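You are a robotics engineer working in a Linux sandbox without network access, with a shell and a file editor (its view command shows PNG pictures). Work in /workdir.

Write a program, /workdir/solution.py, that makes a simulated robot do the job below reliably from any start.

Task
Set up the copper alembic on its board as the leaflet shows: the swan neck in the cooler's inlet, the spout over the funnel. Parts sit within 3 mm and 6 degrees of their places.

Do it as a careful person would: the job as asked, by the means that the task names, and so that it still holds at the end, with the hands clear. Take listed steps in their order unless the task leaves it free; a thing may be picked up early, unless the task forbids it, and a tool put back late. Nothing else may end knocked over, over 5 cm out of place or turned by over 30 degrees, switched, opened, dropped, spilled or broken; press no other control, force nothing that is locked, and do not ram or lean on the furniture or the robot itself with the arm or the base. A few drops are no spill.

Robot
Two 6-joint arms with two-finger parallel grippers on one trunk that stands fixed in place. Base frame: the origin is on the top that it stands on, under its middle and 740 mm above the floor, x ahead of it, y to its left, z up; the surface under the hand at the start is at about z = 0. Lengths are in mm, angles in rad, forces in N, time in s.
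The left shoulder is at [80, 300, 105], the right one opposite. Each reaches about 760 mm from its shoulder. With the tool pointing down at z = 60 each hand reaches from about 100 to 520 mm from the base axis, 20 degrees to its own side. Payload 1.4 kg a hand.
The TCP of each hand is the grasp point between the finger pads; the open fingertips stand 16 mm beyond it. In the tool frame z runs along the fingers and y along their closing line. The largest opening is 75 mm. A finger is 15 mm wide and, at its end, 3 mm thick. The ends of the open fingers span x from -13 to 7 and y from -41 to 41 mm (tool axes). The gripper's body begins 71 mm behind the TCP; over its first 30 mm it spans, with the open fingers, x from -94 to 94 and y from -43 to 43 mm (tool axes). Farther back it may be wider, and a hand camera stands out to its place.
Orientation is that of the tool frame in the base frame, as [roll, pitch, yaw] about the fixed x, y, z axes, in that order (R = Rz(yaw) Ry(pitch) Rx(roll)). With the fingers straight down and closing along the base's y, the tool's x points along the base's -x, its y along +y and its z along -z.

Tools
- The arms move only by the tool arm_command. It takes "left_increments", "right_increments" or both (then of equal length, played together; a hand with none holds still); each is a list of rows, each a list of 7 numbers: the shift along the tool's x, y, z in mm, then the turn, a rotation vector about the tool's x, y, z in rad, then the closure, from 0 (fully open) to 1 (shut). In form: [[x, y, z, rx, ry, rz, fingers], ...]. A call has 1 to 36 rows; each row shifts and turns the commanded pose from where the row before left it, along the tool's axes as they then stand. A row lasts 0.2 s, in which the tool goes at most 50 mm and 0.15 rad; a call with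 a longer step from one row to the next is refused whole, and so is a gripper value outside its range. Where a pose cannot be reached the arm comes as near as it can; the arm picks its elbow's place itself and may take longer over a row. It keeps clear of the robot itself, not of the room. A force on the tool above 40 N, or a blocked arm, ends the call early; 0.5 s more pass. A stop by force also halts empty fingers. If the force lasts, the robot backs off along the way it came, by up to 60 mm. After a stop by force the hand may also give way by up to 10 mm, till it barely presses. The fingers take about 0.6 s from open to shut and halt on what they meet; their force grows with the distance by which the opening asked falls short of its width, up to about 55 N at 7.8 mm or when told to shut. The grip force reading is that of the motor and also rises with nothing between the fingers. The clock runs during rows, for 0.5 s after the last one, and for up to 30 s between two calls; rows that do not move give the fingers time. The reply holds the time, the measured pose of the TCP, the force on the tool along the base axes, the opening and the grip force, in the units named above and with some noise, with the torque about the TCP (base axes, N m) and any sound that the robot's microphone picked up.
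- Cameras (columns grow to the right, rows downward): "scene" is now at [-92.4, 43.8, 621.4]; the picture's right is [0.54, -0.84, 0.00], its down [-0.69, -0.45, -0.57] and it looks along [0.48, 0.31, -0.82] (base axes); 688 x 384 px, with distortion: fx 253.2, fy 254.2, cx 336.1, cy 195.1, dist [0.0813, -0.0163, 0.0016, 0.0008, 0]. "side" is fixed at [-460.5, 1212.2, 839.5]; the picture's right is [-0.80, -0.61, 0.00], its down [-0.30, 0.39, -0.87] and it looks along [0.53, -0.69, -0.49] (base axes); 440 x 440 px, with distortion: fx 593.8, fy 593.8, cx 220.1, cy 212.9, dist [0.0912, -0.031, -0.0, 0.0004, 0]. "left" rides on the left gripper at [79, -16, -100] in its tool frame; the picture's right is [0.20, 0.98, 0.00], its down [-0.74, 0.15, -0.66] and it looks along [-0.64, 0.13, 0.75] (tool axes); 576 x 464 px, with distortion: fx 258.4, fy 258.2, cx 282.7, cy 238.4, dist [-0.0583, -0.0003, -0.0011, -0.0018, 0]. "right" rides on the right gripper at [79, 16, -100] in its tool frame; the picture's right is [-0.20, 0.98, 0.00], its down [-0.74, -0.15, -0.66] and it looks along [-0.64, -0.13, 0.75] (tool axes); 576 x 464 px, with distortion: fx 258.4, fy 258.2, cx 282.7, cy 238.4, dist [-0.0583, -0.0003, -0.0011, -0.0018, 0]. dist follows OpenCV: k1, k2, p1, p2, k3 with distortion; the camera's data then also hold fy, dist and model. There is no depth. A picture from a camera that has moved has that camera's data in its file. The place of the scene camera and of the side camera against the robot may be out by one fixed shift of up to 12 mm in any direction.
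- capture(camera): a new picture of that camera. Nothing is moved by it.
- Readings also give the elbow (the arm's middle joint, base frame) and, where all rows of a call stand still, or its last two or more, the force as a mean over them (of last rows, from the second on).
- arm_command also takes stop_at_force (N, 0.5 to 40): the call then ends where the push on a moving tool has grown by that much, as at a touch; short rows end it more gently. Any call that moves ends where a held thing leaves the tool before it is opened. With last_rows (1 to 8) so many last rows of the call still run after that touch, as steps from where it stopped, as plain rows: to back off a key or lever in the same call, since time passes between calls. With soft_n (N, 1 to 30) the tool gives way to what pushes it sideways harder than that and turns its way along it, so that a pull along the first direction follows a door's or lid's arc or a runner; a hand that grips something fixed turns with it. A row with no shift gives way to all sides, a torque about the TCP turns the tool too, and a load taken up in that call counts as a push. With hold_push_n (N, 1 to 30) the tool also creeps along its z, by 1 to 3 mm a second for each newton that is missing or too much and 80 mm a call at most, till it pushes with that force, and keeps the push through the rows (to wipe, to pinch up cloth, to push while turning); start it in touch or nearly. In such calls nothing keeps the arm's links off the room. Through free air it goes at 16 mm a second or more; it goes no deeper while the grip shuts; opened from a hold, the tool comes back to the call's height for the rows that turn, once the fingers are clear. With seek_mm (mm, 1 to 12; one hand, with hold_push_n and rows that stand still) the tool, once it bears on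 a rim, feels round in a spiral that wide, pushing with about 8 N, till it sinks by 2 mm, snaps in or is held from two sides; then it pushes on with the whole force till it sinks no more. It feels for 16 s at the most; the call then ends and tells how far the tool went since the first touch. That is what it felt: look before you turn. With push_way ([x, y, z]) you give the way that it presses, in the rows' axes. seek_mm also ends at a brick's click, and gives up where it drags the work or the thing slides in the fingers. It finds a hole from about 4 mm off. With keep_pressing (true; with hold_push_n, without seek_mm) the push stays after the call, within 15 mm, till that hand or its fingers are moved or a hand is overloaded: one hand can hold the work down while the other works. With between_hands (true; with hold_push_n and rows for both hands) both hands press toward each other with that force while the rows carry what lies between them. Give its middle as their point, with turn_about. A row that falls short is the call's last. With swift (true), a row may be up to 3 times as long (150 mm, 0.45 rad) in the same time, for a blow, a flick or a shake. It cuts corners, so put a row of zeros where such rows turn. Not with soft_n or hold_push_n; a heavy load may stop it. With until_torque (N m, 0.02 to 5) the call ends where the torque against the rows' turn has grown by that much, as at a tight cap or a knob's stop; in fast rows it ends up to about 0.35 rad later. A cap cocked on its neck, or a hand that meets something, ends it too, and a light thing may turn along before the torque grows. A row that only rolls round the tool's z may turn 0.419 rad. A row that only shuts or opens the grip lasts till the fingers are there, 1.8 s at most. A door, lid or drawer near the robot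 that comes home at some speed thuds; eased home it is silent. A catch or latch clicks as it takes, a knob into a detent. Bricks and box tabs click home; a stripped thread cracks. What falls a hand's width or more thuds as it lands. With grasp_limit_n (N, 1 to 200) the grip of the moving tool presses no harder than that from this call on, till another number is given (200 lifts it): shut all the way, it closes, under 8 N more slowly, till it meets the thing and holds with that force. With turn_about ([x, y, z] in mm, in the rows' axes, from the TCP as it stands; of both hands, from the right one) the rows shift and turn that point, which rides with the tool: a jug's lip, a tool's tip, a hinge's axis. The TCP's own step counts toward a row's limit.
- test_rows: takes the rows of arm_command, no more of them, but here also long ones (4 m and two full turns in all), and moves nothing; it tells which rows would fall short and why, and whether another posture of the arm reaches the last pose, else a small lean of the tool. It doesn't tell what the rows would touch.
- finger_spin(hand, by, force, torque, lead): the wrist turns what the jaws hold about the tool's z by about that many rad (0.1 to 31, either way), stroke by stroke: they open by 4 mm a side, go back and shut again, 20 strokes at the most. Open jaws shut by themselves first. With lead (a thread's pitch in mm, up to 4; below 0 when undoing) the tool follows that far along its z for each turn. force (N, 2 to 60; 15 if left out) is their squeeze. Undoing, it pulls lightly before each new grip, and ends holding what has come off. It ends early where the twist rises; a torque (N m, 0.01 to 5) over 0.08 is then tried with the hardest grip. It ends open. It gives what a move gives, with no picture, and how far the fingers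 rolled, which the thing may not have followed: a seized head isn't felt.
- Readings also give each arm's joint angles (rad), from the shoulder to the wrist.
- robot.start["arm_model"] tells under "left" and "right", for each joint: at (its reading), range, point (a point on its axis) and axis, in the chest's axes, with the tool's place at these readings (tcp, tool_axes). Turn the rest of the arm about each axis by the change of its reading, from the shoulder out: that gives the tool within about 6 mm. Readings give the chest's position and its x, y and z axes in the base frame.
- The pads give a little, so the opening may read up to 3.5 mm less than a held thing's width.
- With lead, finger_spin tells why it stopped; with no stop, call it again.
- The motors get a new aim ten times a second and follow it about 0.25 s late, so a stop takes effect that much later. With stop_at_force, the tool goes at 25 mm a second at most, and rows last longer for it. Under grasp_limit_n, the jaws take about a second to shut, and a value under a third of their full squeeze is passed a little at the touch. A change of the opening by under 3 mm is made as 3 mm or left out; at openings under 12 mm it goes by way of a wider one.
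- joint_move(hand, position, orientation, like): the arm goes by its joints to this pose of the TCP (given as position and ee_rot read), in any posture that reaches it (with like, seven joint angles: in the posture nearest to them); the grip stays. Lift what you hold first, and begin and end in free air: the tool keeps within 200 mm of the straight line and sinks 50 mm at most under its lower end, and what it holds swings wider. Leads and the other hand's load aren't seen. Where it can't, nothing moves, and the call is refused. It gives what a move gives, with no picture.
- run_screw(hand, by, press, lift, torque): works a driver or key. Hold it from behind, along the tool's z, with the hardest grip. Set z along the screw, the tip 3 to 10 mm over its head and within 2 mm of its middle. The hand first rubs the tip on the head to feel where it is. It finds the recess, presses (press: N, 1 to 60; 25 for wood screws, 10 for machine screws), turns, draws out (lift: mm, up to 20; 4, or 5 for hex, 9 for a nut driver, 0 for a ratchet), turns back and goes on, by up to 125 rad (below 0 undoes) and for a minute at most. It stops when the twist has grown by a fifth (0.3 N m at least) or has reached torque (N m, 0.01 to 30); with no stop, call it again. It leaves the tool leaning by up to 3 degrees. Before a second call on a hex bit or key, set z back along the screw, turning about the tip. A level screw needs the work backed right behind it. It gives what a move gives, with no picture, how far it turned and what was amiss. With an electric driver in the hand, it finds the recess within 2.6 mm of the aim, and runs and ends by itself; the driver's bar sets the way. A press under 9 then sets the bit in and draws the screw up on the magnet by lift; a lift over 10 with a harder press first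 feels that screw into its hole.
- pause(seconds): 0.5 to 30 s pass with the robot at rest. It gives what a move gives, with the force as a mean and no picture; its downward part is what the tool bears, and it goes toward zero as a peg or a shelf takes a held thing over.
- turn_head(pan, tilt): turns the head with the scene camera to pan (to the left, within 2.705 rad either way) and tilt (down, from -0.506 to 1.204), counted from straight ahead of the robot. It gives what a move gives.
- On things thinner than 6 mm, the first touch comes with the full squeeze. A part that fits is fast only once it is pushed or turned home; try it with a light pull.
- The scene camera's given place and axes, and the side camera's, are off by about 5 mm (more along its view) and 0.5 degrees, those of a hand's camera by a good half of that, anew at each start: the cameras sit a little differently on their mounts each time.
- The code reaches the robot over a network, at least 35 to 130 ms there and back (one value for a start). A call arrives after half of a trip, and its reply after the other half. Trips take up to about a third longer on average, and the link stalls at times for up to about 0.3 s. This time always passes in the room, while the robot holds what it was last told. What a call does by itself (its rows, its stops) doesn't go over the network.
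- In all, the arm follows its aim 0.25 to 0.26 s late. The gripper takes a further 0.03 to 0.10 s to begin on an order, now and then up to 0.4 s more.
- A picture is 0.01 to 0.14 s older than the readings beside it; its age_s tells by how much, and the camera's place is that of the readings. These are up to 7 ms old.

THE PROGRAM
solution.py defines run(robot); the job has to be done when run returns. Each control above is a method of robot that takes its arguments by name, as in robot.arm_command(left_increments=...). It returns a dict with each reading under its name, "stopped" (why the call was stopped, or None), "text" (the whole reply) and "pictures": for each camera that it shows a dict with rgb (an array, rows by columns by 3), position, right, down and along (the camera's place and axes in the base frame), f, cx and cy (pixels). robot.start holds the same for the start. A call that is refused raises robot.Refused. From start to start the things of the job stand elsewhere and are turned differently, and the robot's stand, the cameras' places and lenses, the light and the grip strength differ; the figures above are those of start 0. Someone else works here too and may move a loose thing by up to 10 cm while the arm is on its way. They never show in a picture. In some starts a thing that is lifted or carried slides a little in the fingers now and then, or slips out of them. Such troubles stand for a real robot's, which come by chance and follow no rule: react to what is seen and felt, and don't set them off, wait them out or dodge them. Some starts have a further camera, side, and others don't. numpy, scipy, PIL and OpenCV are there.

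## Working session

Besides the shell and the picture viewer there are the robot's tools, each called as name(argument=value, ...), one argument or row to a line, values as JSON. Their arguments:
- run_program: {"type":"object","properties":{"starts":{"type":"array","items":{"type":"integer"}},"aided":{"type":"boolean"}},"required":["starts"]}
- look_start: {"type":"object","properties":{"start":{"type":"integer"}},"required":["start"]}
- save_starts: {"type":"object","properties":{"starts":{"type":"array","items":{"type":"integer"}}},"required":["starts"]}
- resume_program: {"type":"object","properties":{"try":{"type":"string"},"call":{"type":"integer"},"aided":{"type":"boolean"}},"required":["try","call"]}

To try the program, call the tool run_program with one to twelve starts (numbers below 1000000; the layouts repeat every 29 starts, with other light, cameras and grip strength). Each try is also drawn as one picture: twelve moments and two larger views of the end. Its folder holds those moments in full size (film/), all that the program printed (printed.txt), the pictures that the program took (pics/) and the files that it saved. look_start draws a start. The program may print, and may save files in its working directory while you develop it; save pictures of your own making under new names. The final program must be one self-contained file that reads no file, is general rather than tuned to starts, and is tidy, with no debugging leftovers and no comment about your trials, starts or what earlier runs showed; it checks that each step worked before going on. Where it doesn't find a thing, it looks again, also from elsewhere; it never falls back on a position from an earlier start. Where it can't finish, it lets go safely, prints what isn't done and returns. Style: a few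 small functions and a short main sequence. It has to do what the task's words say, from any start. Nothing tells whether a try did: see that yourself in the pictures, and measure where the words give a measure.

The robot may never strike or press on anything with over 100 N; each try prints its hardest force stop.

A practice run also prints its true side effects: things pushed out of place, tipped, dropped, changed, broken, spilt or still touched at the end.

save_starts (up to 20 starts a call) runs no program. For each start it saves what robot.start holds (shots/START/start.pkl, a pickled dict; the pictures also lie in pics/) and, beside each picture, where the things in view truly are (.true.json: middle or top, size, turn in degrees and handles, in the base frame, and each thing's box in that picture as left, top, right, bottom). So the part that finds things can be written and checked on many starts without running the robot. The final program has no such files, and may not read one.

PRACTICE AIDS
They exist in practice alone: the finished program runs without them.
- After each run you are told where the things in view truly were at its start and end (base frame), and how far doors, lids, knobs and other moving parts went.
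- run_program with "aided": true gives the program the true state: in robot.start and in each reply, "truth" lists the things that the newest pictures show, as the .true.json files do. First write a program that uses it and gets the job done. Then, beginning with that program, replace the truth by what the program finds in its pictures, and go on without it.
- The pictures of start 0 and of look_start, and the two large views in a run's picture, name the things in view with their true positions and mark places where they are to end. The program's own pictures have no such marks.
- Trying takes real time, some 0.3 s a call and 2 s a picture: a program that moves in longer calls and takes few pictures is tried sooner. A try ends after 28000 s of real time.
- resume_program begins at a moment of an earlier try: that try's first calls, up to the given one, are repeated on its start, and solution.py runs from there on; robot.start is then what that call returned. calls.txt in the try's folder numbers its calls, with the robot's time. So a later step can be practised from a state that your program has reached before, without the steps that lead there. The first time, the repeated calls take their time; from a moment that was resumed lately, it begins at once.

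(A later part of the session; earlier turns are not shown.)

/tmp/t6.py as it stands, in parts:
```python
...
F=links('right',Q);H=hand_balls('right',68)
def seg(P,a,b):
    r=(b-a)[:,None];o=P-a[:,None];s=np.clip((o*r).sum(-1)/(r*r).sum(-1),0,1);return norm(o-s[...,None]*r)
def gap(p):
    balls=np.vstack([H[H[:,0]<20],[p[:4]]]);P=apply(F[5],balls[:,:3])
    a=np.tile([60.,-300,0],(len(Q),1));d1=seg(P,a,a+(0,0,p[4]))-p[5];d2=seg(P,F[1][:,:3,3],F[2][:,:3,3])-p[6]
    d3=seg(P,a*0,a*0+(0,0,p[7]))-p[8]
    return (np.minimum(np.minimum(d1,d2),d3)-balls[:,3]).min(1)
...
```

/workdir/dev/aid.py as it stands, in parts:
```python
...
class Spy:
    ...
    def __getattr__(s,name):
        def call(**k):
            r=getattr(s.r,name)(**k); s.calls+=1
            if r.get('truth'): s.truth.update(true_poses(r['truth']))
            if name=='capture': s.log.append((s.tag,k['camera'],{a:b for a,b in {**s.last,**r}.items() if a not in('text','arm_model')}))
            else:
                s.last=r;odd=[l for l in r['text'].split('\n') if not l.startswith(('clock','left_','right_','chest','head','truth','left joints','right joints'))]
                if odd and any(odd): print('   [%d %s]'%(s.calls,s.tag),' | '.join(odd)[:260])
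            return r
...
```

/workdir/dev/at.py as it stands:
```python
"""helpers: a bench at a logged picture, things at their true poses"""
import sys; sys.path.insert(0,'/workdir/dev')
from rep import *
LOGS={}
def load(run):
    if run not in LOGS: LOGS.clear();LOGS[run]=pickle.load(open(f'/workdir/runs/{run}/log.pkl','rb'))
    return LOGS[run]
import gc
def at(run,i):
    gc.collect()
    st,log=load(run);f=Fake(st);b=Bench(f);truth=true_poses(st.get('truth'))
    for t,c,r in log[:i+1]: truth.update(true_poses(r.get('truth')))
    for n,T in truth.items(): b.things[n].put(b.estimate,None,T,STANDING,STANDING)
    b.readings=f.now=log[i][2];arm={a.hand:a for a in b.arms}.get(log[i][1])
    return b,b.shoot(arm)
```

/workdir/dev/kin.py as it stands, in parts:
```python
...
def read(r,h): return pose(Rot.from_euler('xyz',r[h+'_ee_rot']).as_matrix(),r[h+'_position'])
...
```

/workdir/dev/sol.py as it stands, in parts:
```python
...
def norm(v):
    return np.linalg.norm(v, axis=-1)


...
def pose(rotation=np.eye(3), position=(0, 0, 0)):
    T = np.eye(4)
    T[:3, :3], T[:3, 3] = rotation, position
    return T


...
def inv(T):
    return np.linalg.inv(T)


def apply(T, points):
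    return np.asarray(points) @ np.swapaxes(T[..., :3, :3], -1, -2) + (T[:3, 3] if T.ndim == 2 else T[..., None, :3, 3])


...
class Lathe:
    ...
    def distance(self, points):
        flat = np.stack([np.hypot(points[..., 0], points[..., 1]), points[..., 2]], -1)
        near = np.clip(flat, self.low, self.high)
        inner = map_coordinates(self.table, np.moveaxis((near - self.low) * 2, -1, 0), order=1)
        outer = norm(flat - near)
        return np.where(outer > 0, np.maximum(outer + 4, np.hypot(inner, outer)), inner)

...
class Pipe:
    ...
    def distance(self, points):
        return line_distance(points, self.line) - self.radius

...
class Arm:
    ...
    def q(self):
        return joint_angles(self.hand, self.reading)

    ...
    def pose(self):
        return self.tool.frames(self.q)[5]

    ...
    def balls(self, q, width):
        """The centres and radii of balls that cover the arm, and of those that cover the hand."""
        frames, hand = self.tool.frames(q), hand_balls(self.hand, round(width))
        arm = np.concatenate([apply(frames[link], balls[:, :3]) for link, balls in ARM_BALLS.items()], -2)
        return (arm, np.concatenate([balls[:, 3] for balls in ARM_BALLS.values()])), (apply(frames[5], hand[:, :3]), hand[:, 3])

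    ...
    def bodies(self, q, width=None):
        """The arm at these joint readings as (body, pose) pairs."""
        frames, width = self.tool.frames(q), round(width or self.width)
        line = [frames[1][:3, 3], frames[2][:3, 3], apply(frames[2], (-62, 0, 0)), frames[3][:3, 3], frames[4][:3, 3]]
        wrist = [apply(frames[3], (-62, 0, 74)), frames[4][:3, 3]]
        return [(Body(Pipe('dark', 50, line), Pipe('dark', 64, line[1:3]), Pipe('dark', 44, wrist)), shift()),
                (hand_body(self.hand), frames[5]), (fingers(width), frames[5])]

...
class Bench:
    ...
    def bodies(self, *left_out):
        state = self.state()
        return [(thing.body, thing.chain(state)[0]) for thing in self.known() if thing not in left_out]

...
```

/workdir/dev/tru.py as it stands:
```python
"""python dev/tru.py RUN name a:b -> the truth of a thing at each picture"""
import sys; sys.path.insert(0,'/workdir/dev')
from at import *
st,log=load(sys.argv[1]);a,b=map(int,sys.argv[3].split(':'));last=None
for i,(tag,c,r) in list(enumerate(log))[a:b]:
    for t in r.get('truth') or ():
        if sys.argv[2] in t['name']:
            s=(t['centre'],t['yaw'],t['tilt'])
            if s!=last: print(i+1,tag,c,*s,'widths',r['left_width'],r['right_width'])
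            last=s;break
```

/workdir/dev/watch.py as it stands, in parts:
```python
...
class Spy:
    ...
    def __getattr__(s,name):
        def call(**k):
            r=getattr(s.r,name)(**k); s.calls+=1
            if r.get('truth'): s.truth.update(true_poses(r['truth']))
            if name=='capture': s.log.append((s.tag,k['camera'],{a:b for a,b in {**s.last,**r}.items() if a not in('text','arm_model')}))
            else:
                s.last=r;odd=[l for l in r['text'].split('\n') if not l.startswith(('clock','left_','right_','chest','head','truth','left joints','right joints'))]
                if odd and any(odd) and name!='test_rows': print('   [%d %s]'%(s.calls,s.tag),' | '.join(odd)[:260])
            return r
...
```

run_program(
  starts=[95,102,104,110,89,91],
  aided=true,
)

```text
start 95: the program ran to its end; ended at 2566 s after 1502 calls; force stops 0; side effects: none; picture: runs/023_start95/film.png
truly, at the start (base frame, mm): still board middle [263.0, -337.0, 12.0], turned 0.0 degrees; spirit burner middle [81.0, -124.0, 26.0], turned 104.0 degrees; burner tripod middle [360.0, -29.0, 40.0], turned -129.0 degrees; copper pot middle [114.0, 118.0, 46.0], turned 62.0 degrees; herb sieve middle [329.0, 102.0, 21.0], turned -21.0 degrees; herb column middle [308.0, -184.0, 31.0], turned -38.0 degrees; cooler pillar middle [467.0, -643.0, 84.0], turned -83.0 degrees; receiver bottle middle [329.0, -509.0, 30.0], turned -122.0 degrees; small funnel middle [219.0, -532.0, 42.0], turned -78.0 degrees; coil cooler middle [321.0, -683.0, 50.0], turned -162.0 degrees; swan neck helmet middle [486.0, -594.0, 52.0], turned -58.0 degrees; still thermometer middle [231.0, -590.0, 58.0], turned -78.0 degrees; essence phial middle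 [369.0, 275.0, 38.0], turned -90.0 degrees; essence phial middle [369.0, 335.0, 38.0], turned -90.0 degrees; essence phial middle [369.0, 215.0, 38.0], turned -90.0 degrees; essence phial middle [307.0, 275.0, 38.0], turned -90.0 degrees
truly, at the end (base frame, mm): still board middle [263.0, -337.0, 12.0], turned 0.0 degrees; spirit burner middle [192.0, -317.0, 41.0], turned 63.0 degrees; burner tripod middle [193.0, -317.0, 51.0], turned 120.0 degrees; copper pot middle [193.0, -317.0, 129.0], turned -1.0 degrees; herb sieve middle [194.0, -316.0, 180.0], turned -91.0 degrees; herb column middle [209.0, -304.0, 199.0], turned -66.0 degrees; cooler pillar middle [345.0, -320.0, 68.0], turned -123.0 degrees; receiver bottle middle [338.0, -375.0, 45.0], turned -26.0 degrees; small funnel middle [339.0, -375.0, 77.0], turned -101.0 degrees; coil cooler middle [351.0, -185.0, 22.0], turned 165.0 degrees; swan neck helmet middle [122.0, -167.0, 19.0], turned 175.0 degrees; still thermometer middle [231.0, -591.0, 58.0], turned -97.0 degrees; essence phial middle [307.0, 275.0, 38.0], turned -90.0 degrees; essence phial middle [307.0, 335.0, 38.0], turned -90.0 degrees; essence phial middle [369.0, 275.0, 38.0], turned -90.0 degrees; essence phial middle [369.0, 335.0, 38.0], turned -90.0 degrees
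5.0 mm and 0.017 rad)
   [1120 put thermometer] left hand out of reach, approached as far as the arm can: row 1 (row 1: the arm would meet the other arm; short by 4.0 mm and 0.017 rad)
thermometer: the arm fell short
   [1123 recover the arm fell short] left hand out of reach, approached as far as the arm can: row 5 (row 5: the arm would meet the other arm; short by 6.0 mm and 0.0 rad)
   [1124 put thermometer] left hand out of reach, approached as far as the arm can: row 5 (row 5: the arm would meet the other arm; short by 8.0 mm and 0.052 rad)
   [1125 put thermometer] every row is in reach
   [1127 put thermometer] left hand out of reach, approached as far as the arm can: row 1 (row 1: the arm would meet the other arm; short by 6.0 mm and 0.017 rad)
   [1129 put thermometer] left hand out of reach, approached as far as the arm can: row 1 (row 1: the arm would meet the other arm; short by 6.0 mm and 0.017 rad)
   [1131 put thermometer] left hand out of reach, approached as far as the arm can: row 1 (row 1: the arm would meet the other arm; short by 6.0 mm and 0.017 rad)
   [1133 put thermometer] left hand out of reach, approached as far as the arm can: row 1 (row 1: the arm would meet the other arm; short by 6.0 mm and 0.017 rad)
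   [1135 put thermometer] left hand out of reach, approached as far as the arm can: row 1 (row 1: the arm would meet the other arm; short by 6.0 mm and 0.017 rad)
thermometer: the thermometer does not go in
   [1154 put thermometer] heard: thud
   [1158 put thermometer] every row is in reach
thermometer: the helmet is not seen
thermometer: the helmet is not seen
   [1210 take thermometer] every row is in reach
   [1228 put thermometer] every row is in reach
thermometer: the helmet is not seen
   [1259 put thermometer] every row is in reach
thermometer: the helmet is not seen
   [1279 put thermometer] every row is in reach
thermometer: the helmet is not seen
   [1309 put thermometer] every row is in reach
thermometer: the helmet is not seen
   [1343 put thermometer] every row is in reach
thermometer: the helmet is not seen
   [1366 put thermometer] every row is in reach
thermometer: the helmet is not seen
   [1389 put thermometer] every row is in reach
thermometer: the thermometer does not go in
   [1444 put thermometer] every row is in reach
thermometer: the helmet is not seen
   [1470 put thermometer] every row is in reach
Stopped: the thermometer could not be seated.
Not in place: helmet, thermometer
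calls 1502 pics 387 2204s

start 102: the program ran to its end; ended at 1017 s after 573 calls; force stops 0; side effects: none; picture: runs/023_start102/film.png
truly, at the start (base frame, mm): still board middle [293.0, -206.0, 12.0], turned -5.0 degrees; spirit burner middle [48.0, -88.0, 26.0], turned -83.0 degrees; burner tripod middle [247.0, 23.0, 40.0], turned -117.0 degrees; copper pot middle [174.0, 164.0, 46.0], turned 81.0 degrees; herb sieve middle [486.0, 120.0, 21.0], turned 61.0 degrees; herb column middle [380.0, 54.0, 31.0], turned -47.0 degrees; cooler pillar middle [314.0, -480.0, 84.0], turned -102.0 degrees; receiver bottle middle [76.0, -440.0, 30.0], turned 9.0 degrees; small funnel middle [201.0, -366.0, 42.0], turned -88.0 degrees; coil cooler middle [121.0, -615.0, 50.0], turned -52.0 degrees; swan neck helmet middle [492.0, -656.0, 30.0], turned -38.0 degrees; still thermometer middle [204.0, -426.0, 58.0], turned -88.0 degrees; stepped side middle [430.0, 315.0, 92.0], turned 180.0 degrees; essence phial middle [369.0, 315.0, 38.0], turned -90.0 degrees; stepped side middle [495.0, 315.0, 92.0], turned 180.0 degrees; essence phial middle [307.0, 315.0, 38.0], turned -90.0 degrees
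truly, at the end (base frame, mm): still board middle [293.0, -206.0, 12.0], turned -5.0 degrees; spirit burner middle [225.0, -180.0, 41.0], turned 53.0 degrees; burner tripod middle [225.0, -179.0, 51.0], turned -125.0 degrees; copper pot middle [225.0, -179.0, 129.0], turned 44.0 degrees; herb sieve middle [225.0, -179.0, 180.0], turned 9.0 degrees; herb column middle [224.0, -180.0, 197.0], turned -83.0 degrees; cooler pillar middle [369.0, -193.0, 67.0], turned -29.0 degrees; receiver bottle middle [76.0, -440.0, 30.0], turned 9.0 degrees; small funnel middle [201.0, -366.0, 42.0], turned -88.0 degrees; coil cooler middle [121.0, -615.0, 50.0], turned -52.0 degrees; swan neck helmet middle [492.0, -656.0, 30.0], turned -38.0 degrees; still thermometer middle [204.0, -426.0, 58.0], turned -88.0 degrees; stepped side middle [430.0, 315.0, 92.0], turned 180.0 degrees; essence phial middle [307.0, 315.0, 38.0], turned -90.0 degrees; essence phial middle [369.0, 315.0, 38.0], turned -90.0 degrees; essence phial middle [307.0, 375.0, 38.0], turned -90.0 degrees
eet the robot's body; short by 35.0 mm and 0.017 rad; no clear posture reaches the last pose from here)
bottle: the arm cannot take that pose
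   [475 take bottle] right hand would fall short: row 1 (row 1: the arm would meet the robot's body; short by 44.0 mm and 0.0 rad; no clear posture reaches the last pose from here)
bottle: the arm cannot take that pose
   [484 take bottle] right hand would fall short: row 1 (row 1: the arm would meet the robot's body; short by 40.0 mm and 0.017 rad; no clear posture reaches the last pose from here)
bottle: the arm cannot take that pose
   [492 take bottle] right hand would fall short: row 1 (row 1: the arm would meet the robot's body; short by 40.0 mm and 0.017 rad; no clear posture reaches the last pose from here)
bottle: the arm cannot take that pose
bottle: the helmet is not seen
   [518 take bottle] right hand would fall short: row 1 (row 1: the arm would meet the robot's body; short by 40.0 mm and 0.0 rad; no clear posture reaches the last pose from here)
bottle: the arm cannot take that pose
   [527 take bottle] right hand would fall short: row 1 (row 1: the arm would meet the robot's body; short by 37.0 mm and 0.0 rad; no clear posture reaches the last pose from here)
bottle: the arm cannot take that pose
   [536 take bottle] right hand would fall short: row 1 (row 1: the arm would meet the robot's body; short by 35.0 mm and 0.017 rad; no clear posture reaches the last pose from here)
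bottle: the arm cannot take that pose
   [545 take bottle] right hand would fall short: row 1 (row 1: the arm would meet the robot's body; short by 48.0 mm and 0.052 rad; no clear posture reaches the last pose from here)
bottle: the arm cannot take that pose
   [555 take bottle] right hand would fall short: row 1 (row 1: the arm would meet the robot's body; short by 41.0 mm and 0.017 rad; no clear posture reaches the last pose from here)
bottle: the arm cannot take that pose
   [563 take bottle] right hand would fall short: row 1 (row 1: the arm would meet the robot's body; short by 43.0 mm and 0.017 rad; no clear posture reaches the last pose from here)
bottle: the arm cannot take that pose
   [571 take bottle] right hand would fall short: row 1 (row 1: the arm would meet the robot's body; short by 47.0 mm and 0.017 rad; no clear posture reaches the last pose from here)
bottle: the arm cannot take that pose
Stopped: the bottle could not be seated.
Not in place: bottle, funnel, cooler, helmet, thermometer
calls 573 pics 151 884s

start 104: the program ran to its end; ended at 1180 s after 762 calls; force stops 0; side effects: none; picture: runs/023_start104/film.png
truly, at the start (base frame, mm): still board middle [381.0, 44.0, 12.0], turned -87.0 degrees; spirit burner middle [148.0, 53.0, 26.0], turned -167.0 degrees; burner tripod middle [195.0, 204.0, 40.0], turned 93.0 degrees; copper pot middle [229.0, 356.0, 46.0], turned 177.0 degrees; herb sieve middle [409.0, 294.0, 21.0], turned 8.0 degrees; herb column middle [539.0, 267.0, 31.0], turned -167.0 degrees; cooler pillar middle [386.0, -349.0, 84.0], turned -82.0 degrees; receiver bottle middle [401.0, -422.0, 30.0], turned 140.0 degrees; small funnel middle [191.0, -244.0, 42.0], turned -80.0 degrees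; coil cooler middle [283.0, -316.0, 50.0], turned 1.0 degrees; swan neck helmet middle [530.0, -381.0, 30.0], turned -81.0 degrees; still thermometer middle [201.0, -303.0, 58.0], turned -80.0 degrees; helmet rest middle [379.0, -294.0, 20.0], turned -82.0 degrees; stepped side middle [430.0, 465.0, 92.0], turned 180.0 degrees; stepped side middle [495.0, 465.0, 92.0], turned 180.0 degrees; essence phial middle [369.0, 465.0, 38.0], turned -90.0 degrees
truly, at the end (base frame, mm): still board middle [381.0, 44.0, 12.0], turned -87.0 degrees; spirit burner middle [398.0, 115.0, 41.0], turned -124.0 degrees; burner tripod middle [399.0, 115.0, 51.0], turned 33.0 degrees; copper pot middle [399.0, 116.0, 129.0], turned 110.0 degrees; herb column middle [398.0, 115.0, 197.0], turned -176.0 degrees; cooler pillar middle [405.0, -29.0, 67.0], turned -37.0 degrees; receiver bottle middle [349.0, -32.0, 45.0], turned -108.0 degrees; small funnel middle [348.0, -32.0, 77.0], turned -38.0 degrees; coil cooler middle [388.0, -30.0, 163.0], turned -87.0 degrees; swan neck helmet middle [401.0, 55.0, 240.0], turned -87.0 degrees; still thermometer middle [398.0, 115.0, 298.0], turned -16.0 degrees; helmet rest middle [379.0, -294.0, 20.0], turned -82.0 degrees; glass rest middle [195.0, -273.0, 20.0], turned -80.0 degrees
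   [50 take burner] every row is in reach
   [66 put burner] every row is in reach
   [108 take tripod] every row is in reach
   [127 put tripod] every row is in reach
   [177 take pot] every row is in reach
   [192 put pot] every row is in reach
   [245 take sieve] every row is in reach
   [261 put sieve] every row is in reach
   [302 take column] every row is in reach
   [315 put column] every row is in reach
   [364 take pillar] every row is in reach
   [379 put pillar] every row is in reach
   [416 take bottle] every row is in reach
   [433 put bottle] every row is in reach
   [508 take funnel] every row is in reach
   [522 put funnel] every row is in reach
   [583 take cooler] every row is in reach
   [597 put cooler] every row is in reach
   [641 take helmet] every row is in reach
   [651 put helmet] heard: thud | stopped in row 8 (right hand): the held thing left the tool; the commanded pose is now the measured one
helmet: stopped in row 8 (right hand): the held thing left the tool; the commanded pose is now the measured one
   [666 take helmet] every row is in reach
   [679 put helmet] every row is in reach
   [712 take thermometer] every row is in reach
   [727 put thermometer] every row is in reach
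The alembic is set up.
calls 762 pics 201 1087s

start 110: the program ran to its end; ended at 1091 s after 783 calls; force stops 0; side effects: none; picture: runs/023_start110/film.png
truly, at the start (base frame, mm): still board middle [333.0, 196.0, 12.0], turned -94.0 degrees; spirit burner middle [527.0, 569.0, 26.0], turned -99.0 degrees; burner tripod middle [315.0, 443.0, 40.0], turned -60.0 degrees; copper pot middle [102.0, 472.0, 46.0], turned -73.0 degrees; herb sieve middle [248.0, 573.0, 21.0], turned 111.0 degrees; herb column middle [354.0, 562.0, 31.0], turned -173.0 degrees; cooler pillar middle [402.0, -112.0, 84.0], turned -94.0 degrees; receiver bottle middle [183.0, 114.0, 30.0], turned 162.0 degrees; small funnel middle [180.0, 0.0, 42.0], turned -129.0 degrees; coil cooler middle [288.0, -216.0, 50.0], turned -28.0 degrees; swan neck helmet middle [496.0, -211.0, 30.0], turned -14.0 degrees; still thermometer middle [143.0, -47.0, 58.0], turned -129.0 degrees; leaflet middle [559.0, 254.0, 133.0], turned -91.0 degrees; helmet rest middle [406.0, -57.0, 20.0], turned -94.0 degrees; glass rest middle [161.0, -23.0, 20.0], turned -129.0 degrees; stepped side middle [430.0, 715.0, 92.0], turned 180.0 degrees
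truly, at the end (base frame, mm): still board middle [333.0, 196.0, 12.0], turned -94.0 degrees; spirit burner middle [357.0, 263.0, 41.0], turned -150.0 degrees; burner tripod middle [358.0, 264.0, 51.0], turned -94.0 degrees; copper pot middle [358.0, 264.0, 129.0], turned 175.0 degrees; herb sieve middle [358.0, 264.0, 180.0], turned 47.0 degrees; herb column middle [357.0, 263.0, 197.0], turned 143.0 degrees; cooler pillar middle [347.0, 120.0, 67.0], turned -65.0 degrees; receiver bottle middle [290.0, 124.0, 45.0], turned 167.0 degrees; small funnel middle [290.0, 124.0, 77.0], turned -94.0 degrees; coil cooler middle [331.0, 121.0, 163.0], turned -94.0 degrees; swan neck helmet middle [353.0, 203.0, 240.0], turned -94.0 degrees; still thermometer middle [357.0, 264.0, 298.0], turned -42.0 degrees
   [34 take burner] every row is in reach
   [49 put burner] every row is in reach
   [87 take tripod] every row is in reach
   [105 put tripod] every row is in reach
   [158 take pot] every row is in reach
   [173 put pot] every row is in reach
   [207 take sieve] every row is in reach
   [223 put sieve] every row is in reach
   [264 take column] every row is in reach
   [277 put column] every row is in reach
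   [312 take pillar] every row is in reach
   [325 put pillar] every row is in reach
   [398 take bottle] every row is in reach
   [411 put bottle] every row is in reach
   [500 take funnel] every row is in reach
   [513 put funnel] every row is in reach
   [568 take cooler] every row is in reach
   [582 put cooler] every row is in reach
   [608 take helmet] every row is in reach
   [626 put helmet] every row is in reach
   [670 take helmet] every row is in reach
   [689 put helmet] every row is in reach
   [730 take thermometer] every row is in reach
   [744 put thermometer] every row is in reach
The alembic is set up.
calls 783 pics 203 947s

start 89: the program ran to its end; ended at 1045 s after 710 calls; force stops 0; side effects: none; picture: runs/023_start89/film.png
truly, at the start (base frame, mm): still board middle [239.0, 234.0, 12.0], turned -102.0 degrees; spirit burner middle [259.0, 486.0, 26.0], turned 16.0 degrees; burner tripod middle [399.0, 470.0, 40.0], turned 14.0 degrees; copper pot middle [135.0, 593.0, 46.0], turned -90.0 degrees; herb sieve middle [173.0, 433.0, 21.0], turned 76.0 degrees; herb column middle [528.0, 502.0, 31.0], turned 129.0 degrees; cooler pillar middle [438.0, -130.0, 84.0], turned -91.0 degrees; receiver bottle middle [385.0, 172.0, 30.0], turned -54.0 degrees; small funnel middle [136.0, -3.0, 42.0], turned -103.0 degrees; coil cooler middle [289.0, -185.0, 50.0], turned -147.0 degrees; swan neck helmet middle [464.0, -85.0, 52.0], turned -66.0 degrees; still thermometer middle [122.0, -61.0, 58.0], turned -103.0 degrees; essence phial middle [245.0, 715.0, 38.0], turned -90.0 degrees; essence phial middle [307.0, 715.0, 38.0], turned -90.0 degrees; essence phial middle [245.0, 775.0, 38.0], turned -90.0 degrees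; essence phial middle [307.0, 775.0, 38.0], turned -90.0 degrees
truly, at the end (base frame, mm): still board middle [239.0, 234.0, 12.0], turned -102.0 degrees; spirit burner middle [274.0, 299.0, 41.0], turned -76.0 degrees; burner tripod middle [273.0, 299.0, 51.0], turned 18.0 degrees; copper pot middle [273.0, 299.0, 129.0], turned -170.0 degrees; herb sieve middle [273.0, 298.0, 180.0], turned 74.0 degrees; herb column middle [273.0, 299.0, 197.0], turned 106.0 degrees; cooler pillar middle [244.0, 157.0, 67.0], turned -41.0 degrees; receiver bottle middle [186.0, 169.0, 45.0], turned -108.0 degrees; small funnel middle [187.0, 169.0, 77.0], turned -42.0 degrees; coil cooler middle [228.0, 160.0, 163.0], turned -102.0 degrees; swan neck helmet middle [260.0, 240.0, 240.0], turned -102.0 degrees; still thermometer middle [273.0, 298.0, 298.0], turned 14.0 degrees
   [42 take burner] every row is in reach
   [56 put burner] every row is in reach
   [94 take tripod] every row is in reach
   [111 put tripod] every row is in reach
   [155 take pot] every row is in reach
   [170 put pot] every row is in reach
   [215 take sieve] every row is in reach
   [227 put sieve] every row is in reach
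   [260 take column] every row is in reach
   [274 put column] every row is in reach
   [305 take pillar] every row is in reach
   [319 put pillar] every row is in reach
   [352 take bottle] every row is in reach
   [367 put bottle] every row is in reach
   [443 take funnel] every row is in reach
   [457 put funnel] every row is in reach
   [510 take cooler] every row is in reach
   [522 put cooler] every row is in reach
   [570 take helmet] every row is in reach
   [584 put helmet] every row is in reach
   [657 take thermometer] every row is in reach
   [673 put thermometer] every row is in reach
The alembic is set up.
calls 710 pics 182 937s

start 91: the program ran to its end; ended at 1249 s after 887 calls; force stops 0; side effects: none; picture: runs/023_start91/film.png
truly, at the start (base frame, mm): still board middle [391.0, -235.0, 12.0], turned 90.0 degrees; spirit burner middle [135.0, 110.0, 26.0], turned -119.0 degrees; burner tripod middle [280.0, -21.0, 40.0], turned -90.0 degrees; copper pot middle [256.0, 191.0, 46.0], turned 16.0 degrees; herb sieve middle [412.0, 72.0, 21.0], turned -23.0 degrees; herb column middle [389.0, -21.0, 31.0], turned 109.0 degrees; cooler pillar middle [397.0, -522.0, 84.0], turned -92.0 degrees; receiver bottle middle [164.0, -306.0, 30.0], turned -99.0 degrees; small funnel middle [249.0, -460.0, 42.0], turned -81.0 degrees; coil cooler middle [225.0, -154.0, 50.0], turned -148.0 degrees; swan neck helmet middle [367.0, -660.0, 30.0], turned -144.0 degrees; still thermometer middle [259.0, -520.0, 58.0], turned -81.0 degrees; stepped side middle [430.0, 315.0, 92.0], turned 180.0 degrees; essence phial middle [369.0, 315.0, 38.0], turned -90.0 degrees; stepped side middle [495.0, 315.0, 92.0], turned 180.0 degrees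; essence phial middle [307.0, 315.0, 38.0], turned -90.0 degrees
truly, at the end (base frame, mm): still board middle [391.0, -235.0, 12.0], turned 90.0 degrees; spirit burner middle [370.0, -304.0, 41.0], turned 165.0 degrees; burner tripod middle [370.0, -304.0, 51.0], turned -150.0 degrees; copper pot middle [370.0, -305.0, 129.0], turned -48.0 degrees; herb column middle [370.0, -304.0, 197.0], turned 70.0 degrees; cooler pillar middle [371.0, -159.0, 67.0], turned -32.0 degrees; receiver bottle middle [428.0, -159.0, 45.0], turned -86.0 degrees; small funnel middle [428.0, -159.0, 77.0], turned -19.0 degrees; coil cooler middle [386.0, -159.0, 163.0], turned 90.0 degrees; swan neck helmet middle [369.0, -244.0, 240.0], turned 91.0 degrees; still thermometer middle [370.0, -304.0, 298.0], turned -24.0 degrees; stepped side middle [430.0, 315.0, 92.0], turned 180.0 degrees; essence phial middle [307.0, 315.0, 38.0], turned -90.0 degrees; essence phial middle [369.0, 315.0, 38.0], turned -90.0 degrees; essence phial middle [307.0, 375.0, 38.0], turned -90.0 degrees; essence phial middle [245.0, 315.0, 38.0], turned -90.0 degrees
   [45 take burner] every row is in reach
   [57 put burner] every row is in reach
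   [114 take tripod] every row is in reach
   [127 put tripod] every row is in reach
   [187 take pot] every row is in reach
   [201 put pot] every row is in reach
   [243 take sieve] every row is in reach
   [269 put sieve] every row is in reach
   [304 take column] every row is in reach
   [327 put column] every row is in reach
   [372 take pillar] every row is in reach
   [389 put pillar] every row is in reach
   [434 take bottle] every row is in reach
   [449 put bottle] every row is in reach
   [520 take funnel] every row is in reach
   [534 put funnel] every row is in reach
   [583 take cooler] every row is in reach
   [595 put cooler] every row is in reach
   [662 take helmet] every row is in reach
   [682 put helmet] every row is in reach
   [733 take helmet] every row is in reach
   [746 put helmet] every row is in reach
   [820 take thermometer] every row is in reach
   [838 put thermometer] every row is in reach
The alembic is set up.
calls 887 pics 210 1127s
```

```bash
cd /workdir; sed -i "s/if odd and any(odd): print/if odd and any(odd) and name!='test_rows': print/" dev/watch.py; sed -n '/DONE helmet/,$p' runs/023_start95/trace.txt | grep -v "weak cooler" | cut -c1-150 | head -70; grep -v "every row" runs/023_start95/printed.txt | cut -c1-190 | head -40
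```

```text
   DONE helmet est [ 0.2 -0.  -0.  -0.2  0.2] true [-70.  19. 214.] 1268s unknowns 470
-- take thermometer call 1069 pic 251
   plan right merit 0.09 tilt 28 Grip(y=0, z=92, width=7.4, opening=36, merit=0.3, roll=0.0) True
-- handover thermometer call 1089 pic 256
   plan merit 0.24 [322.8 -33.  202.9]
-- take thermometer call 1093 pic 257
   plan left merit 0.00 tilt 98 Grip(y=0, z=51, width=18, opening=44, merit=1.0, roll=0.0) False
-- put thermometer call 1117 pic 265
   plan merit 0.65 False
-- recover the arm fell short call 1120 pic 265
-- put thermometer call 1123 pic 265
   plan merit 0.61 False
   side 23.26 height 90.74 1
   side 23.38 height 90.62 1
   side 23.40 height 90.60 1
   side 23.32 height 90.58 1
   side 23.32 height 90.57 1
   side 23.33 height 90.46 1
   side 17.77 height 63.31 1
   side 13.11 height 46.47 1
      weak helmet 308 0.31 slip 1 pic 274
      weak helmet 264 0.53 slip 5 pic 274
      loosen helmet 5  pic 274
   side 5.89 height 12.18 1
   side 5.52 height 11.61 1
-- recover the thermometer does not go in call 1147 pic 275
-- put thermometer call 1153 pic 275
   plan merit 0.58 False
      weak helmet 287 0.23 slip 1 pic 276
      weak helmet 273 0.22 slip 5 pic 276
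-- recover the helmet is not seen call 1159 pic 276
-- seek helmet call 1170 pic 279
   guess 18 [ 412.7 -508.9   20.7  -73.2] on None
   guess 19 [ 181.4 -165.7   -0.1  -26.3] on None
   guess 3 [ 305.1 -143.6   22.1  -75.4] on None
   guess 16 [ 183.4 -175.1    9.8  170.1] on None
   guess -3 [ 413.3 -510.5   21.3  -76.7] on None
   guess 12 [ 183.7 -174.4    9.9  170.1] on None
   guess 12 [ 183.7 -174.4    9.8  170.1] on None
      weak helmet 137 0.41 slip 1 pic 284
      weak helmet 80 0.40 slip 1 pic 284
      weak helmet 73 0.35 slip 1 pic 284
      weak helmet 81 0.38 slip 1 pic 284
-- handover thermometer call 1185 pic 284
   plan merit 0.13 [390.8  75.4 337.6]
      weak thermometer 203 0.31 slip 1 pic 285
      weak thermometer 163 0.35 slip 5 pic 285
      weak thermometer 168 0.37 slip 5 pic 285
      weak thermometer 167 0.37 slip 5 pic 285
      loosen thermometer 5  pic 285
-- take thermometer call 1187 pic 285
   plan right merit 0.00 tilt 21 Grip(y=0, z=92, width=7.4, opening=36, merit=0.3, roll=0.0) False
      weak helmet 81 0.33 slip 1 pic 286
-- recover the helmet is not seen call 1191 pic 286
-- seek helmet call 1200 pic 289
   guess 23 [ 193.1 -171.3   -1.9  170.9] on None
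   guess 28 [ 193.2 -174.3    2.   -28.9] on None
   guess 28 [ 192.7 -172.7    0.4  -29.3] on None
   guess 28 [ 193.1 -171.3   -1.9  170.9] on None
      weak helmet 82 0.35 slip 1 pic 290
      weak helmet 153 0.34 slip 1 pic 290
      weak helmet 74 0.35 slip 1 pic 290
-- handover thermometer call 1203 pic 290
   plan merit 0.21 [265.8 112.3 238.6]
      weak thermometer 158 0.61 slip 5 pic 291
-- take thermometer call 1205 pic 291
   plan right merit 0.00 tilt 21 Grip(y=0, z=92, width=7.4, opening=36, merit=0.3, roll=0.0) False
      weak helmet 79 0.37 slip 1 pic 292
-- put thermometer call 1226 pic 299
   plan merit 0.53 False
pot: the pot is not seen
helmet: the helmet does not go in
   [1119 put thermometer] left hand out of reach, approached as far as the arm can: row 12 (row 12: the arm would meet the other arm; short by 5.0 mm and 0.017 rad)
   [1120 put thermometer] left hand out of reach, approached as far as the arm can: row 1 (row 1: the arm would meet the other arm; short by 4.0 mm and 0.017 rad)
thermometer: the arm fell short
   [1123 recover the arm fell short] left hand out of reach, approached as far as the arm can: row 5 (row 5: the arm would meet the other arm; short by 6.0 mm and 0.0 rad)
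   [1124 put thermometer] left hand out of reach, approached as far as the arm can: row 5 (row 5: the arm would meet the other arm; short by 8.0 mm and 0.052 rad)
   [1127 put thermometer] left hand out of reach, approached as far as the arm can: row 1 (row 1: the arm would meet the other arm; short by 6.0 mm and 0.017 rad)
   [1129 put thermometer] left hand out of reach, approached as far as the arm can: row 1 (row 1: the arm would meet the other arm; short by 6.0 mm and 0.017 rad)
   [1131 put thermometer] left hand out of reach, approached as far as the arm can: row 1 (row 1: the arm would meet the other arm; short by 6.0 mm and 0.017 rad)
   [1133 put thermometer] left hand out of reach, approached as far as the arm can: row 1 (row 1: the arm would meet the other arm; short by 6.0 mm and 0.017 rad)
   [1135 put thermometer] left hand out of reach, approached as far as the arm can: row 1 (row 1: the arm would meet the other arm; short by 6.0 mm and 0.017 rad)
thermometer: the thermometer does not go in
   [1154 put thermometer] heard: thud
thermometer: the helmet is not seen
thermometer: the helmet is not seen
thermometer: the helmet is not seen
thermometer: the helmet is not seen
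thermometer: the helmet is not seen
thermometer: the helmet is not seen
thermometer: the helmet is not seen
thermometer: the helmet is not seen
thermometer: the thermometer does not go in
thermometer: the helmet is not seen
Stopped: the thermometer could not be seated.
Not in place: helmet, thermometer
calls 1502 pics 387 2204s
```

View /workdir/runs/023_start95/film.png

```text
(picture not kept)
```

```bash
cd /workdir; export OMP_NUM_THREADS=1 OPENBLAS_NUM_THREADS=1; cat > /tmp/t4.py <<'E'
import sys; sys.path.insert(0,'/workdir/dev')
from at import *
np.set_printoptions(precision=2,suppress=True,linewidth=200)
for i in (265,270,271,272,273,274,275):
    b,shot=at('023_start95',i);l,r=b.arms
    (A,ra),(H,rh)=l.balls(l.q[None],18);P=np.vstack([A[0],H[0]]);R=np.r_[ra,rh]
    d=np.array([B.distance(apply(inv(T),P),300)-R for B,T in r.bodies(r.q)]);k,j=np.unravel_index(d.argmin(),d.shape)
    print(i,l.q,r.q,l.pose[:3,3].round(),'gap',d.min(1).round(),'ball',apply(inv(l.pose),P[j]).round(),'in right tool',apply(inv(r.pose),P[j]).round())
print(r.pose[:3,3],r.pose[:3,2])
E
ulimit -v 1900000; timeout 500 python /tmp/t4.py; timeout 100 python dev/tru.py 023_start95 'swan neck' 250:280; grep -n "DONE\|recover\|-- take\|-- put" runs/023_start95/trace.txt | cut -c1-110 | sed -n '1,62p' | grep -v DONE | awk -F'call' '{printf "%s| ", $1 $2}' | sed 's/[0-9]*:-- //g; s/ pic [0-9]*//g'
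```

```text
251 put helmet scene [253.0, -317.0, 240.0] 1.0 0 widths 75.0 72.7
274 put thermometer left [262.0, -313.0, 240.0] -1.0 5 widths 17.0 22.1
275 put thermometer left [262.0, -315.0, 239.0] -1.0 4 widths 17.0 22.1
take burner  37| put burner  51| take tripod  77| put tripod  94| take pot  140| recover the pot is not seen  148| take pot  157| put pot  174| take sieve  208| put sieve  222| take column  257| put column  277| take pillar  323| put pillar  346| take bottle  405| put bottle  423| take funnel  460| put funnel  479| take cooler  515| put cooler  531| take cooler  571| put cooler  590| take helmet  641| put helmet  663| take helmet  701| put helmet  716| take helmet  770| put helmet  785| recover the helmet does not go in  851| put helmet  853| take helmet  893| put helmet  908| take helmet  950| put helmet  966| take helmet  1022| put helmet  1039| take thermometer  1069| take thermometer  1093| put thermometer  1117| recover the arm fell short  1120| put thermometer  1123| recover the thermometer does not go in  1147| put thermometer  1153| recover the helmet is not seen  1159| take thermometer  1187| recover the helmet is not seen  1191| take thermometer  1205| put thermometer  1226| recover the helmet is not seen  1235| put thermometer  1257| recover the helmet is not seen  1262| put thermometer  1277| Traceback (most recent call last):
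  File "/tmp/t4.py", line 5, in <module>
    b,shot=at('023_start95',i);l,r=b.arms
           ~~^^^^^^^^^^^^^^^^^
  File "/workdir/dev/at.py", line 15, in at
    return b,b.shoot(arm)
             ~~~~~~~^^^^^
  File "/workdir/dev/sol.py", line 1190, in shoot
    self.moment = Moment(self.state())
                         ~~~~~~~~~~^^
  File "/workdir/dev/sol.py", line 1168, in state
    return {arm.hand: arm.q for arm in self.arms} | {thing: thing.place for thing in self.known()}
                      ^^^^^
  File "/workdir/dev/sol.py", line 939, in q
    return joint_angles(self.hand, self.reading)
                                   ^^^^^^^^^^^^
  File "/workdir/dev/sol.py", line 934, in reading
    turn = Rotation.from_euler('xyz', self.bench.readings[self.hand + '_ee_rot'])
                                      ~~~~~~~~~~~~~~~~~~~^^^^^^^^^^^^^^^^^^^^^^^
KeyError: 'left_ee_rot'
Traceback (most recent call last):
  File "/workdir/dev/tru.py", line 9, in <module>
    if s!=last: print(i+1,tag,c,*s,'widths',r['left_width'],r['right_width'])
                                            ~^^^^^^^^^^^^^^
KeyError: 'left_width'
```

```bash
cd /workdir; export OMP_NUM_THREADS=1 OPENBLAS_NUM_THREADS=1; python - <<'E'
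s=open('/workdir/dev/watch.py').read()
s=s.replace("            else:\n                s.last=r;","            elif name!='test_rows':\n                s.last=r;").replace(" and name!='test_rows': print",": print")
open('/workdir/dev/watch.py','w').write(s)
s=open('/workdir/dev/at.py').read()
s=s.replace("    return LOGS[run]","""    st,log=LOGS[run];last=st
    for t,c,r in log[::-1]:
        if 'left_ee_rot' in r: last=r
        else: r.update({k:v for k,v in last.items() if k.startswith(('left_','right_'))})
    return LOGS[run]""")
open('/workdir/dev/at.py','w').write(s)
E
sed -i 's/(265,270,271,272,273,274,275)/(266,270,271,272,273,274)/' /tmp/t4.py; ulimit -v 1900000; timeout 500 python /tmp/t4.py;  sed -n '/take cooler/,/DONE helmet/p' runs/023_start95/trace.txt | grep -v "weak" | cut -c1-100 | tr '\n' '|' | sed 's/   */ /g; s/-- /\n/g; s/side //g; s/height //g; s/Grip([^|]*//g; s/force[^|]*//g'; timeout 100 python dev/tru.py 023_start95 'swan neck' 150:252 | grep -v " 3[0-9][0-9].0\] "
```

```text
266 [ 1.51  0.5   1.03 -0.16  2.02  0.01] [-0.01 -0.78  1.71  0.54  1.56  0.01] [ 170. -313.  404.] gap [-13.  -1.  65.] ball [-80. -36. -78.] in right tool [ -25.   52. -199.]
270 [ 1.51  0.5   1.04 -0.16  2.02  0.01] [-0.01 -0.78  1.71  0.55  1.56  0.01] [ 170. -313.  404.] gap [-12.  -1.  65.] ball [-80. -36. -78.] in right tool [ -25.   52. -199.]
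271 [ 1.56  0.56  1.14 -0.41  2.25 -0.09] [-0.02 -0.77  1.72  0.55  1.55  0.02] [ 176. -313.  372.] gap [-2. -2. 64.] ball [-80. -36. -78.] in right tool [   9.   40. -210.]
272 [ 1.55  0.56  1.16 -0.39  2.27 -0.1 ] [-0.02 -0.77  1.71  0.55  1.55  0.02] [ 181. -313.  355.] gap [ 8. -4. 70.] ball [-26.  14. -16.] in right tool [  74.   11. -131.]
273 [ 1.52  0.58  1.17 -0.31  2.33 -0.09] [-0.02 -0.77  1.72  0.54  1.56  0.02] [ 207. -306.  324.] gap [ 31. -10.  67.] ball [-34.  16. -26.] in right tool [  98.   24. -114.]
274 [ 1.52  0.56  1.25 -0.42  2.3  -0.09] [-0.02 -0.77  1.72  0.54  1.56  0.02] [ 206. -305.  323.] gap [36. -6. 67.] ball [-34.  16. -25.] in right tool [ 101.   26. -115.]
[ 302.4 -300.9  462.6] [ 1.   -0.    0.08]

take cooler call 515 pic 139| plan right merit 0.43 tilt 28 |
put cooler call 531 pic 144| plan merit 0.47 True| 6.66 47.61 1| 0.12 16.20 1| 0.50 10.51 1| 0.36 1.82 1| release 0.33 0.64 |
take cooler call 571 pic 150| plan right merit 0.78 tilt 28 |
put cooler call 590 pic 155| plan merit 0.82 False| 4.04 49.95 2| 0.49 15.76 2| 1.01 10.21 2| 0.47 15.66 2| 0.19 1.73 2| release 0.38 0.53 | DONE cooler est [ 0.9 0. 0. 0.4 -1.3] true [ 74. 18.8 113. ] 883s unknowns 332|
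take helmet call 641 pic 168| plan right merit 0.31 tilt 49 |
put helmet call 663 pic 173| plan merit 0.34 True| 7.28 54.04 1| 1.10 19.50 1| 0.21 17.84 1| 0.34 -0.54 1| release 2.50 -0.47 |
take helmet call 701 pic 179| plan right merit 0.42 tilt 42 |
put helmet call 716 pic 184| plan merit 0.33 True| 5.39 49.84 1| 0.93 18.09 1| 0.55 18.20 1| 1.97 7.33 1| 1.71 3.90 1| 2.87 1.74 1| release 1.08 -0.75 |
take helmet call 770 pic 192| plan right merit 0.41 tilt 42 |
put helmet call 785 pic 197| plan merit 0.34 True| loosen helmet 5 pic 198| 7.82 49.80 1| 0.58 24.17 1| 2.49 19.42 1| 0.65 18.74 1| 1.06 17.63 1| 1.37 19.13 1| 2.98 16.62 1| 0.25 17.70 1| 1.07 16.60 1| 1.79 8.17 1|
recover the helmet does not go in call 851 pic 207|
put helmet call 853 pic 207| plan merit 0.32 True| 4.37 47.11 1| 0.16 17.94 1| 1.84 4.16 1| 3.04 2.90 1| release 0.25 0.43 |
take helmet call 893 pic 213| plan right merit 0.40 tilt 42 |
put helmet call 908 pic 218| plan merit 0.28 True| 2.53 48.23 1| 0.34 19.93 1| 1.83 1.92 1| release 1.91 0.09 |
take helmet call 950 pic 223| plan right merit 0.35 tilt 42 |
put helmet call 966 pic 228| plan merit 0.32 True| 5.40 51.16 1| 0.87 19.10 1| 0.09 17.44 1| 5.04 11.56 1| 1.83 5.41 1| 1.63 3.10 1| 0.29 1.32 1| release 0.34 0.85 |
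take helmet call 1022 pic 237| plan right merit 0.40 tilt 42 |
put helmet call 1039 pic 242| plan merit 0.47 False| 5.55 54.56 2| 0.15 18.39 2| 0.26 1.22 2| release 0.38 0.77 | DONE helmet est [ 0.2 -0. -0. -0.2 0.2] true [-70. 19. 214.] 1268s unknowns 470|151 take cooler scene [486.0, -594.0, 52.0] -58.0 0 widths 75.0 75.0
173 take helmet right [481.0, -591.0, 69.0] -59.0 2 widths 75.0 20.2
174 put helmet right [432.0, -47.0, 86.0] 28.0 6 widths 75.0 20.2
175 put helmet right [425.0, -47.0, 52.0] 27.0 4 widths 75.0 20.2
176 put helmet right [426.0, -47.0, 50.0] 28.0 4 widths 75.0 20.2
177 put helmet right [426.0, -46.0, 34.0] 28.0 4 widths 75.0 20.2
178 put helmet right [427.0, -44.0, 31.0] 28.0 6 widths 75.0 36.1
184 take helmet right [424.0, -47.0, 47.0] 28.0 5 widths 75.0 56.3
185 put helmet right [493.0, 47.0, 79.0] 15.0 2 widths 75.0 56.3
186 put helmet right [495.0, 42.0, 47.0] 14.0 2 widths 75.0 56.3
188 put helmet right [496.0, 43.0, 37.0] 14.0 2 widths 75.0 56.3
189 put helmet right [496.0, 43.0, 35.0] 14.0 3 widths 75.0 56.3
190 put helmet right [496.0, 43.0, 34.0] 14.0 4 widths 75.0 56.3
191 put helmet right [498.0, 41.0, 31.0] 14.0 6 widths 75.0 72.2
197 take helmet right [496.0, 39.0, 44.0] 14.0 5 widths 75.0 56.5
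198 put helmet right [390.0, -13.0, 77.0] 41.0 5 widths 75.0 56.5
199 put helmet right [390.0, -10.0, 53.0] 45.0 3 widths 75.0 56.5
200 put helmet right [390.0, -10.0, 47.0] 45.0 2 widths 75.0 56.5
201 put helmet right [391.0, -12.0, 47.0] 44.0 1 widths 75.0 56.5
202 put helmet right [391.0, -12.0, 46.0] 44.0 0 widths 75.0 56.5
203 put helmet right [392.0, -11.0, 47.0] 44.0 1 widths 75.0 56.5
204 put helmet right [391.0, -13.0, 45.0] 44.0 1 widths 75.0 56.5
205 put helmet right [391.0, -11.0, 46.0] 44.0 1 widths 75.0 56.3
206 put helmet right [392.0, -11.0, 44.0] 44.0 1 widths 75.0 56.3
207 put helmet right [392.0, -10.0, 37.0] 44.0 2 widths 75.0 56.3
208 put helmet right [235.0, 33.0, 76.0] 60.0 1 widths 75.0 56.3
209 put helmet right [231.0, 32.0, 47.0] 60.0 1 widths 75.0 56.3
210 put helmet right [231.0, 33.0, 35.0] 60.0 3 widths 75.0 56.3
211 put helmet right [231.0, 32.0, 34.0] 60.0 4 widths 75.0 56.3
212 put helmet right [236.0, 38.0, 31.0] 59.0 6 widths 75.0 72.2
218 take helmet right [233.0, 32.0, 49.0] 60.0 5 widths 75.0 56.3
219 put helmet right [403.0, 38.0, 78.0] -18.0 4 widths 75.0 56.3
220 put helmet right [402.0, 39.0, 50.0] -18.0 3 widths 75.0 56.3
221 put helmet right [403.0, 38.0, 33.0] -17.0 4 widths 75.0 56.3
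222 put helmet right [404.0, 38.0, 31.0] -17.0 6 widths 75.0 72.2
228 take helmet right [404.0, 38.0, 52.0] -16.0 6 widths 75.0 56.3
229 put helmet right [262.0, 73.0, 79.0] 105.0 3 widths 75.0 56.3
230 put helmet right [264.0, 68.0, 48.0] 105.0 2 widths 75.0 56.3
231 put helmet right [263.0, 67.0, 46.0] 105.0 2 widths 75.0 56.3
232 put helmet right [263.0, 66.0, 40.0] 105.0 1 widths 75.0 56.3
233 put helmet right [265.0, 71.0, 35.0] 105.0 3 widths 75.0 56.3
234 put helmet right [264.0, 72.0, 34.0] 105.0 4 widths 75.0 56.3
235 put helmet right [263.0, 71.0, 33.0] 105.0 4 widths 75.0 56.3
236 put helmet right [262.0, 74.0, 31.0] 105.0 6 widths 75.0 72.2
242 take helmet right [258.0, 70.0, 49.0] 105.0 6 widths 75.0 56.7
243 put helmet right [256.0, -315.0, 294.0] 2.0 1 widths 75.0 56.7
245 put helmet right [253.0, -317.0, 259.0] 1.0 0 widths 75.0 56.7
247 put helmet right [253.0, -317.0, 241.0] 0.0 0 widths 75.0 56.7
249 put helmet right [253.0, -317.0, 240.0] 1.0 0 widths 75.0 72.7
```

```bash
cd /workdir; export OMP_NUM_THREADS=1 OPENBLAS_NUM_THREADS=1; python - <<'E'
s=open('/tmp/t6.py').read()
a=s.index('def gap(p)')
s=s[:a]+'''P=apply(F[5],H[:,:3]);R=H[:,3]
d2=seg(P,F[1][:,:3,3],F[2][:,:3,3])-R;L=P-(60,-300,0)
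d3=seg(P,np.zeros((len(Q),3)),np.tile([0,0,130.],(len(Q),1)))-R
def gap(p):
    e=np.abs(L-(p[5],0,0))-p[:3];d1=norm(np.maximum(e,0))+np.minimum(e.max(-1),0)-R-p[6]
    return np.minimum(np.minimum(d1,d2-p[3]),d3-p[4]).min(1)
def loss(p): g=gap(p);return (np.logaddexp(0,np.where(y,g,-g)/3)*np.where(y,4,1)).sum()
r=differential_evolution(loss,[(0,110),(0,150),(0,220),(20,80),(30,90),(-30,30),(0,60)],seed=0,maxiter=60,popsize=10)
g=gap(r.x);print(r.x,r.fun,np.sort(g[y]).round(),np.sort(g[~y])[:30].round(),(g[~y]<10).mean())
'''
open('/tmp/t6.py','w').write(s)
E
ulimit -v 1900000; timeout 550 python /tmp/t6.py; grep -A1 "take bottle" runs/023_start102/trace.txt | grep plan | cut -c1-50 | tr '\n' ' '; grep -A1 "take bottle" runs/023_start91/trace.txt | grep plan | cut -c1-50
```

```text
[ 8.95 83.31 36.11 43.76 38.23 -2.59 34.39] 77.65230237969459 [-49. -32. -30. -26. -25. -25. -22. -22. -22. -19. -16. -16. -15. -14. -13. -12. -12. -12. -12. -12.  -6.  -6.  -5.  -3.  -3.  -3.  -2.  -2.  -1.   3.   6.   8.] [-25. -15.  -8.  -8.  -7.  -6.  -4.  -3.  -2.  -1.  -1.  -1.  -0.  -0.  -0.   0.   0.   0.   1.   1.   2.   2.   2.   3.   3.   3.   4.   4.   5.   5.] 0.10172143974960876
   plan right merit 0.55 tilt 14 Grip(y=0, z=32, w    plan right merit 0.52 tilt 14 Grip(y=0, z=32, w    plan right merit 0.51 tilt 14 Grip(y=0, z=32, w    plan right merit 0.49 tilt 14 Grip(y=0, z=32, w    plan right merit 0.49 tilt 7 Grip(y=0, z=32, wi    plan right merit 0.45 tilt 7 Grip(y=0, z=32, wi    plan right merit 0.45 tilt 28 Grip(y=0, z=32, w    plan right merit 0.42 tilt 7 Grip(y=0, z=32, wi    plan right merit 0.38 tilt 14 Grip(y=0, z=32, w    plan right merit 0.37 tilt 14 Grip(y=0, z=32, w    plan right merit 0.37 tilt 14 Grip(y=0, z=32, w    plan right merit 0.36 tilt 7 Grip(y=0, z=32, wi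    plan right merit 0.33 tilt 21 Grip(y=0, z=32, w    plan right merit 0.31 tilt 21 Grip(y=0, z=32, w    plan right merit 0.38 tilt 7 Grip(y=0, z=32, wi
```

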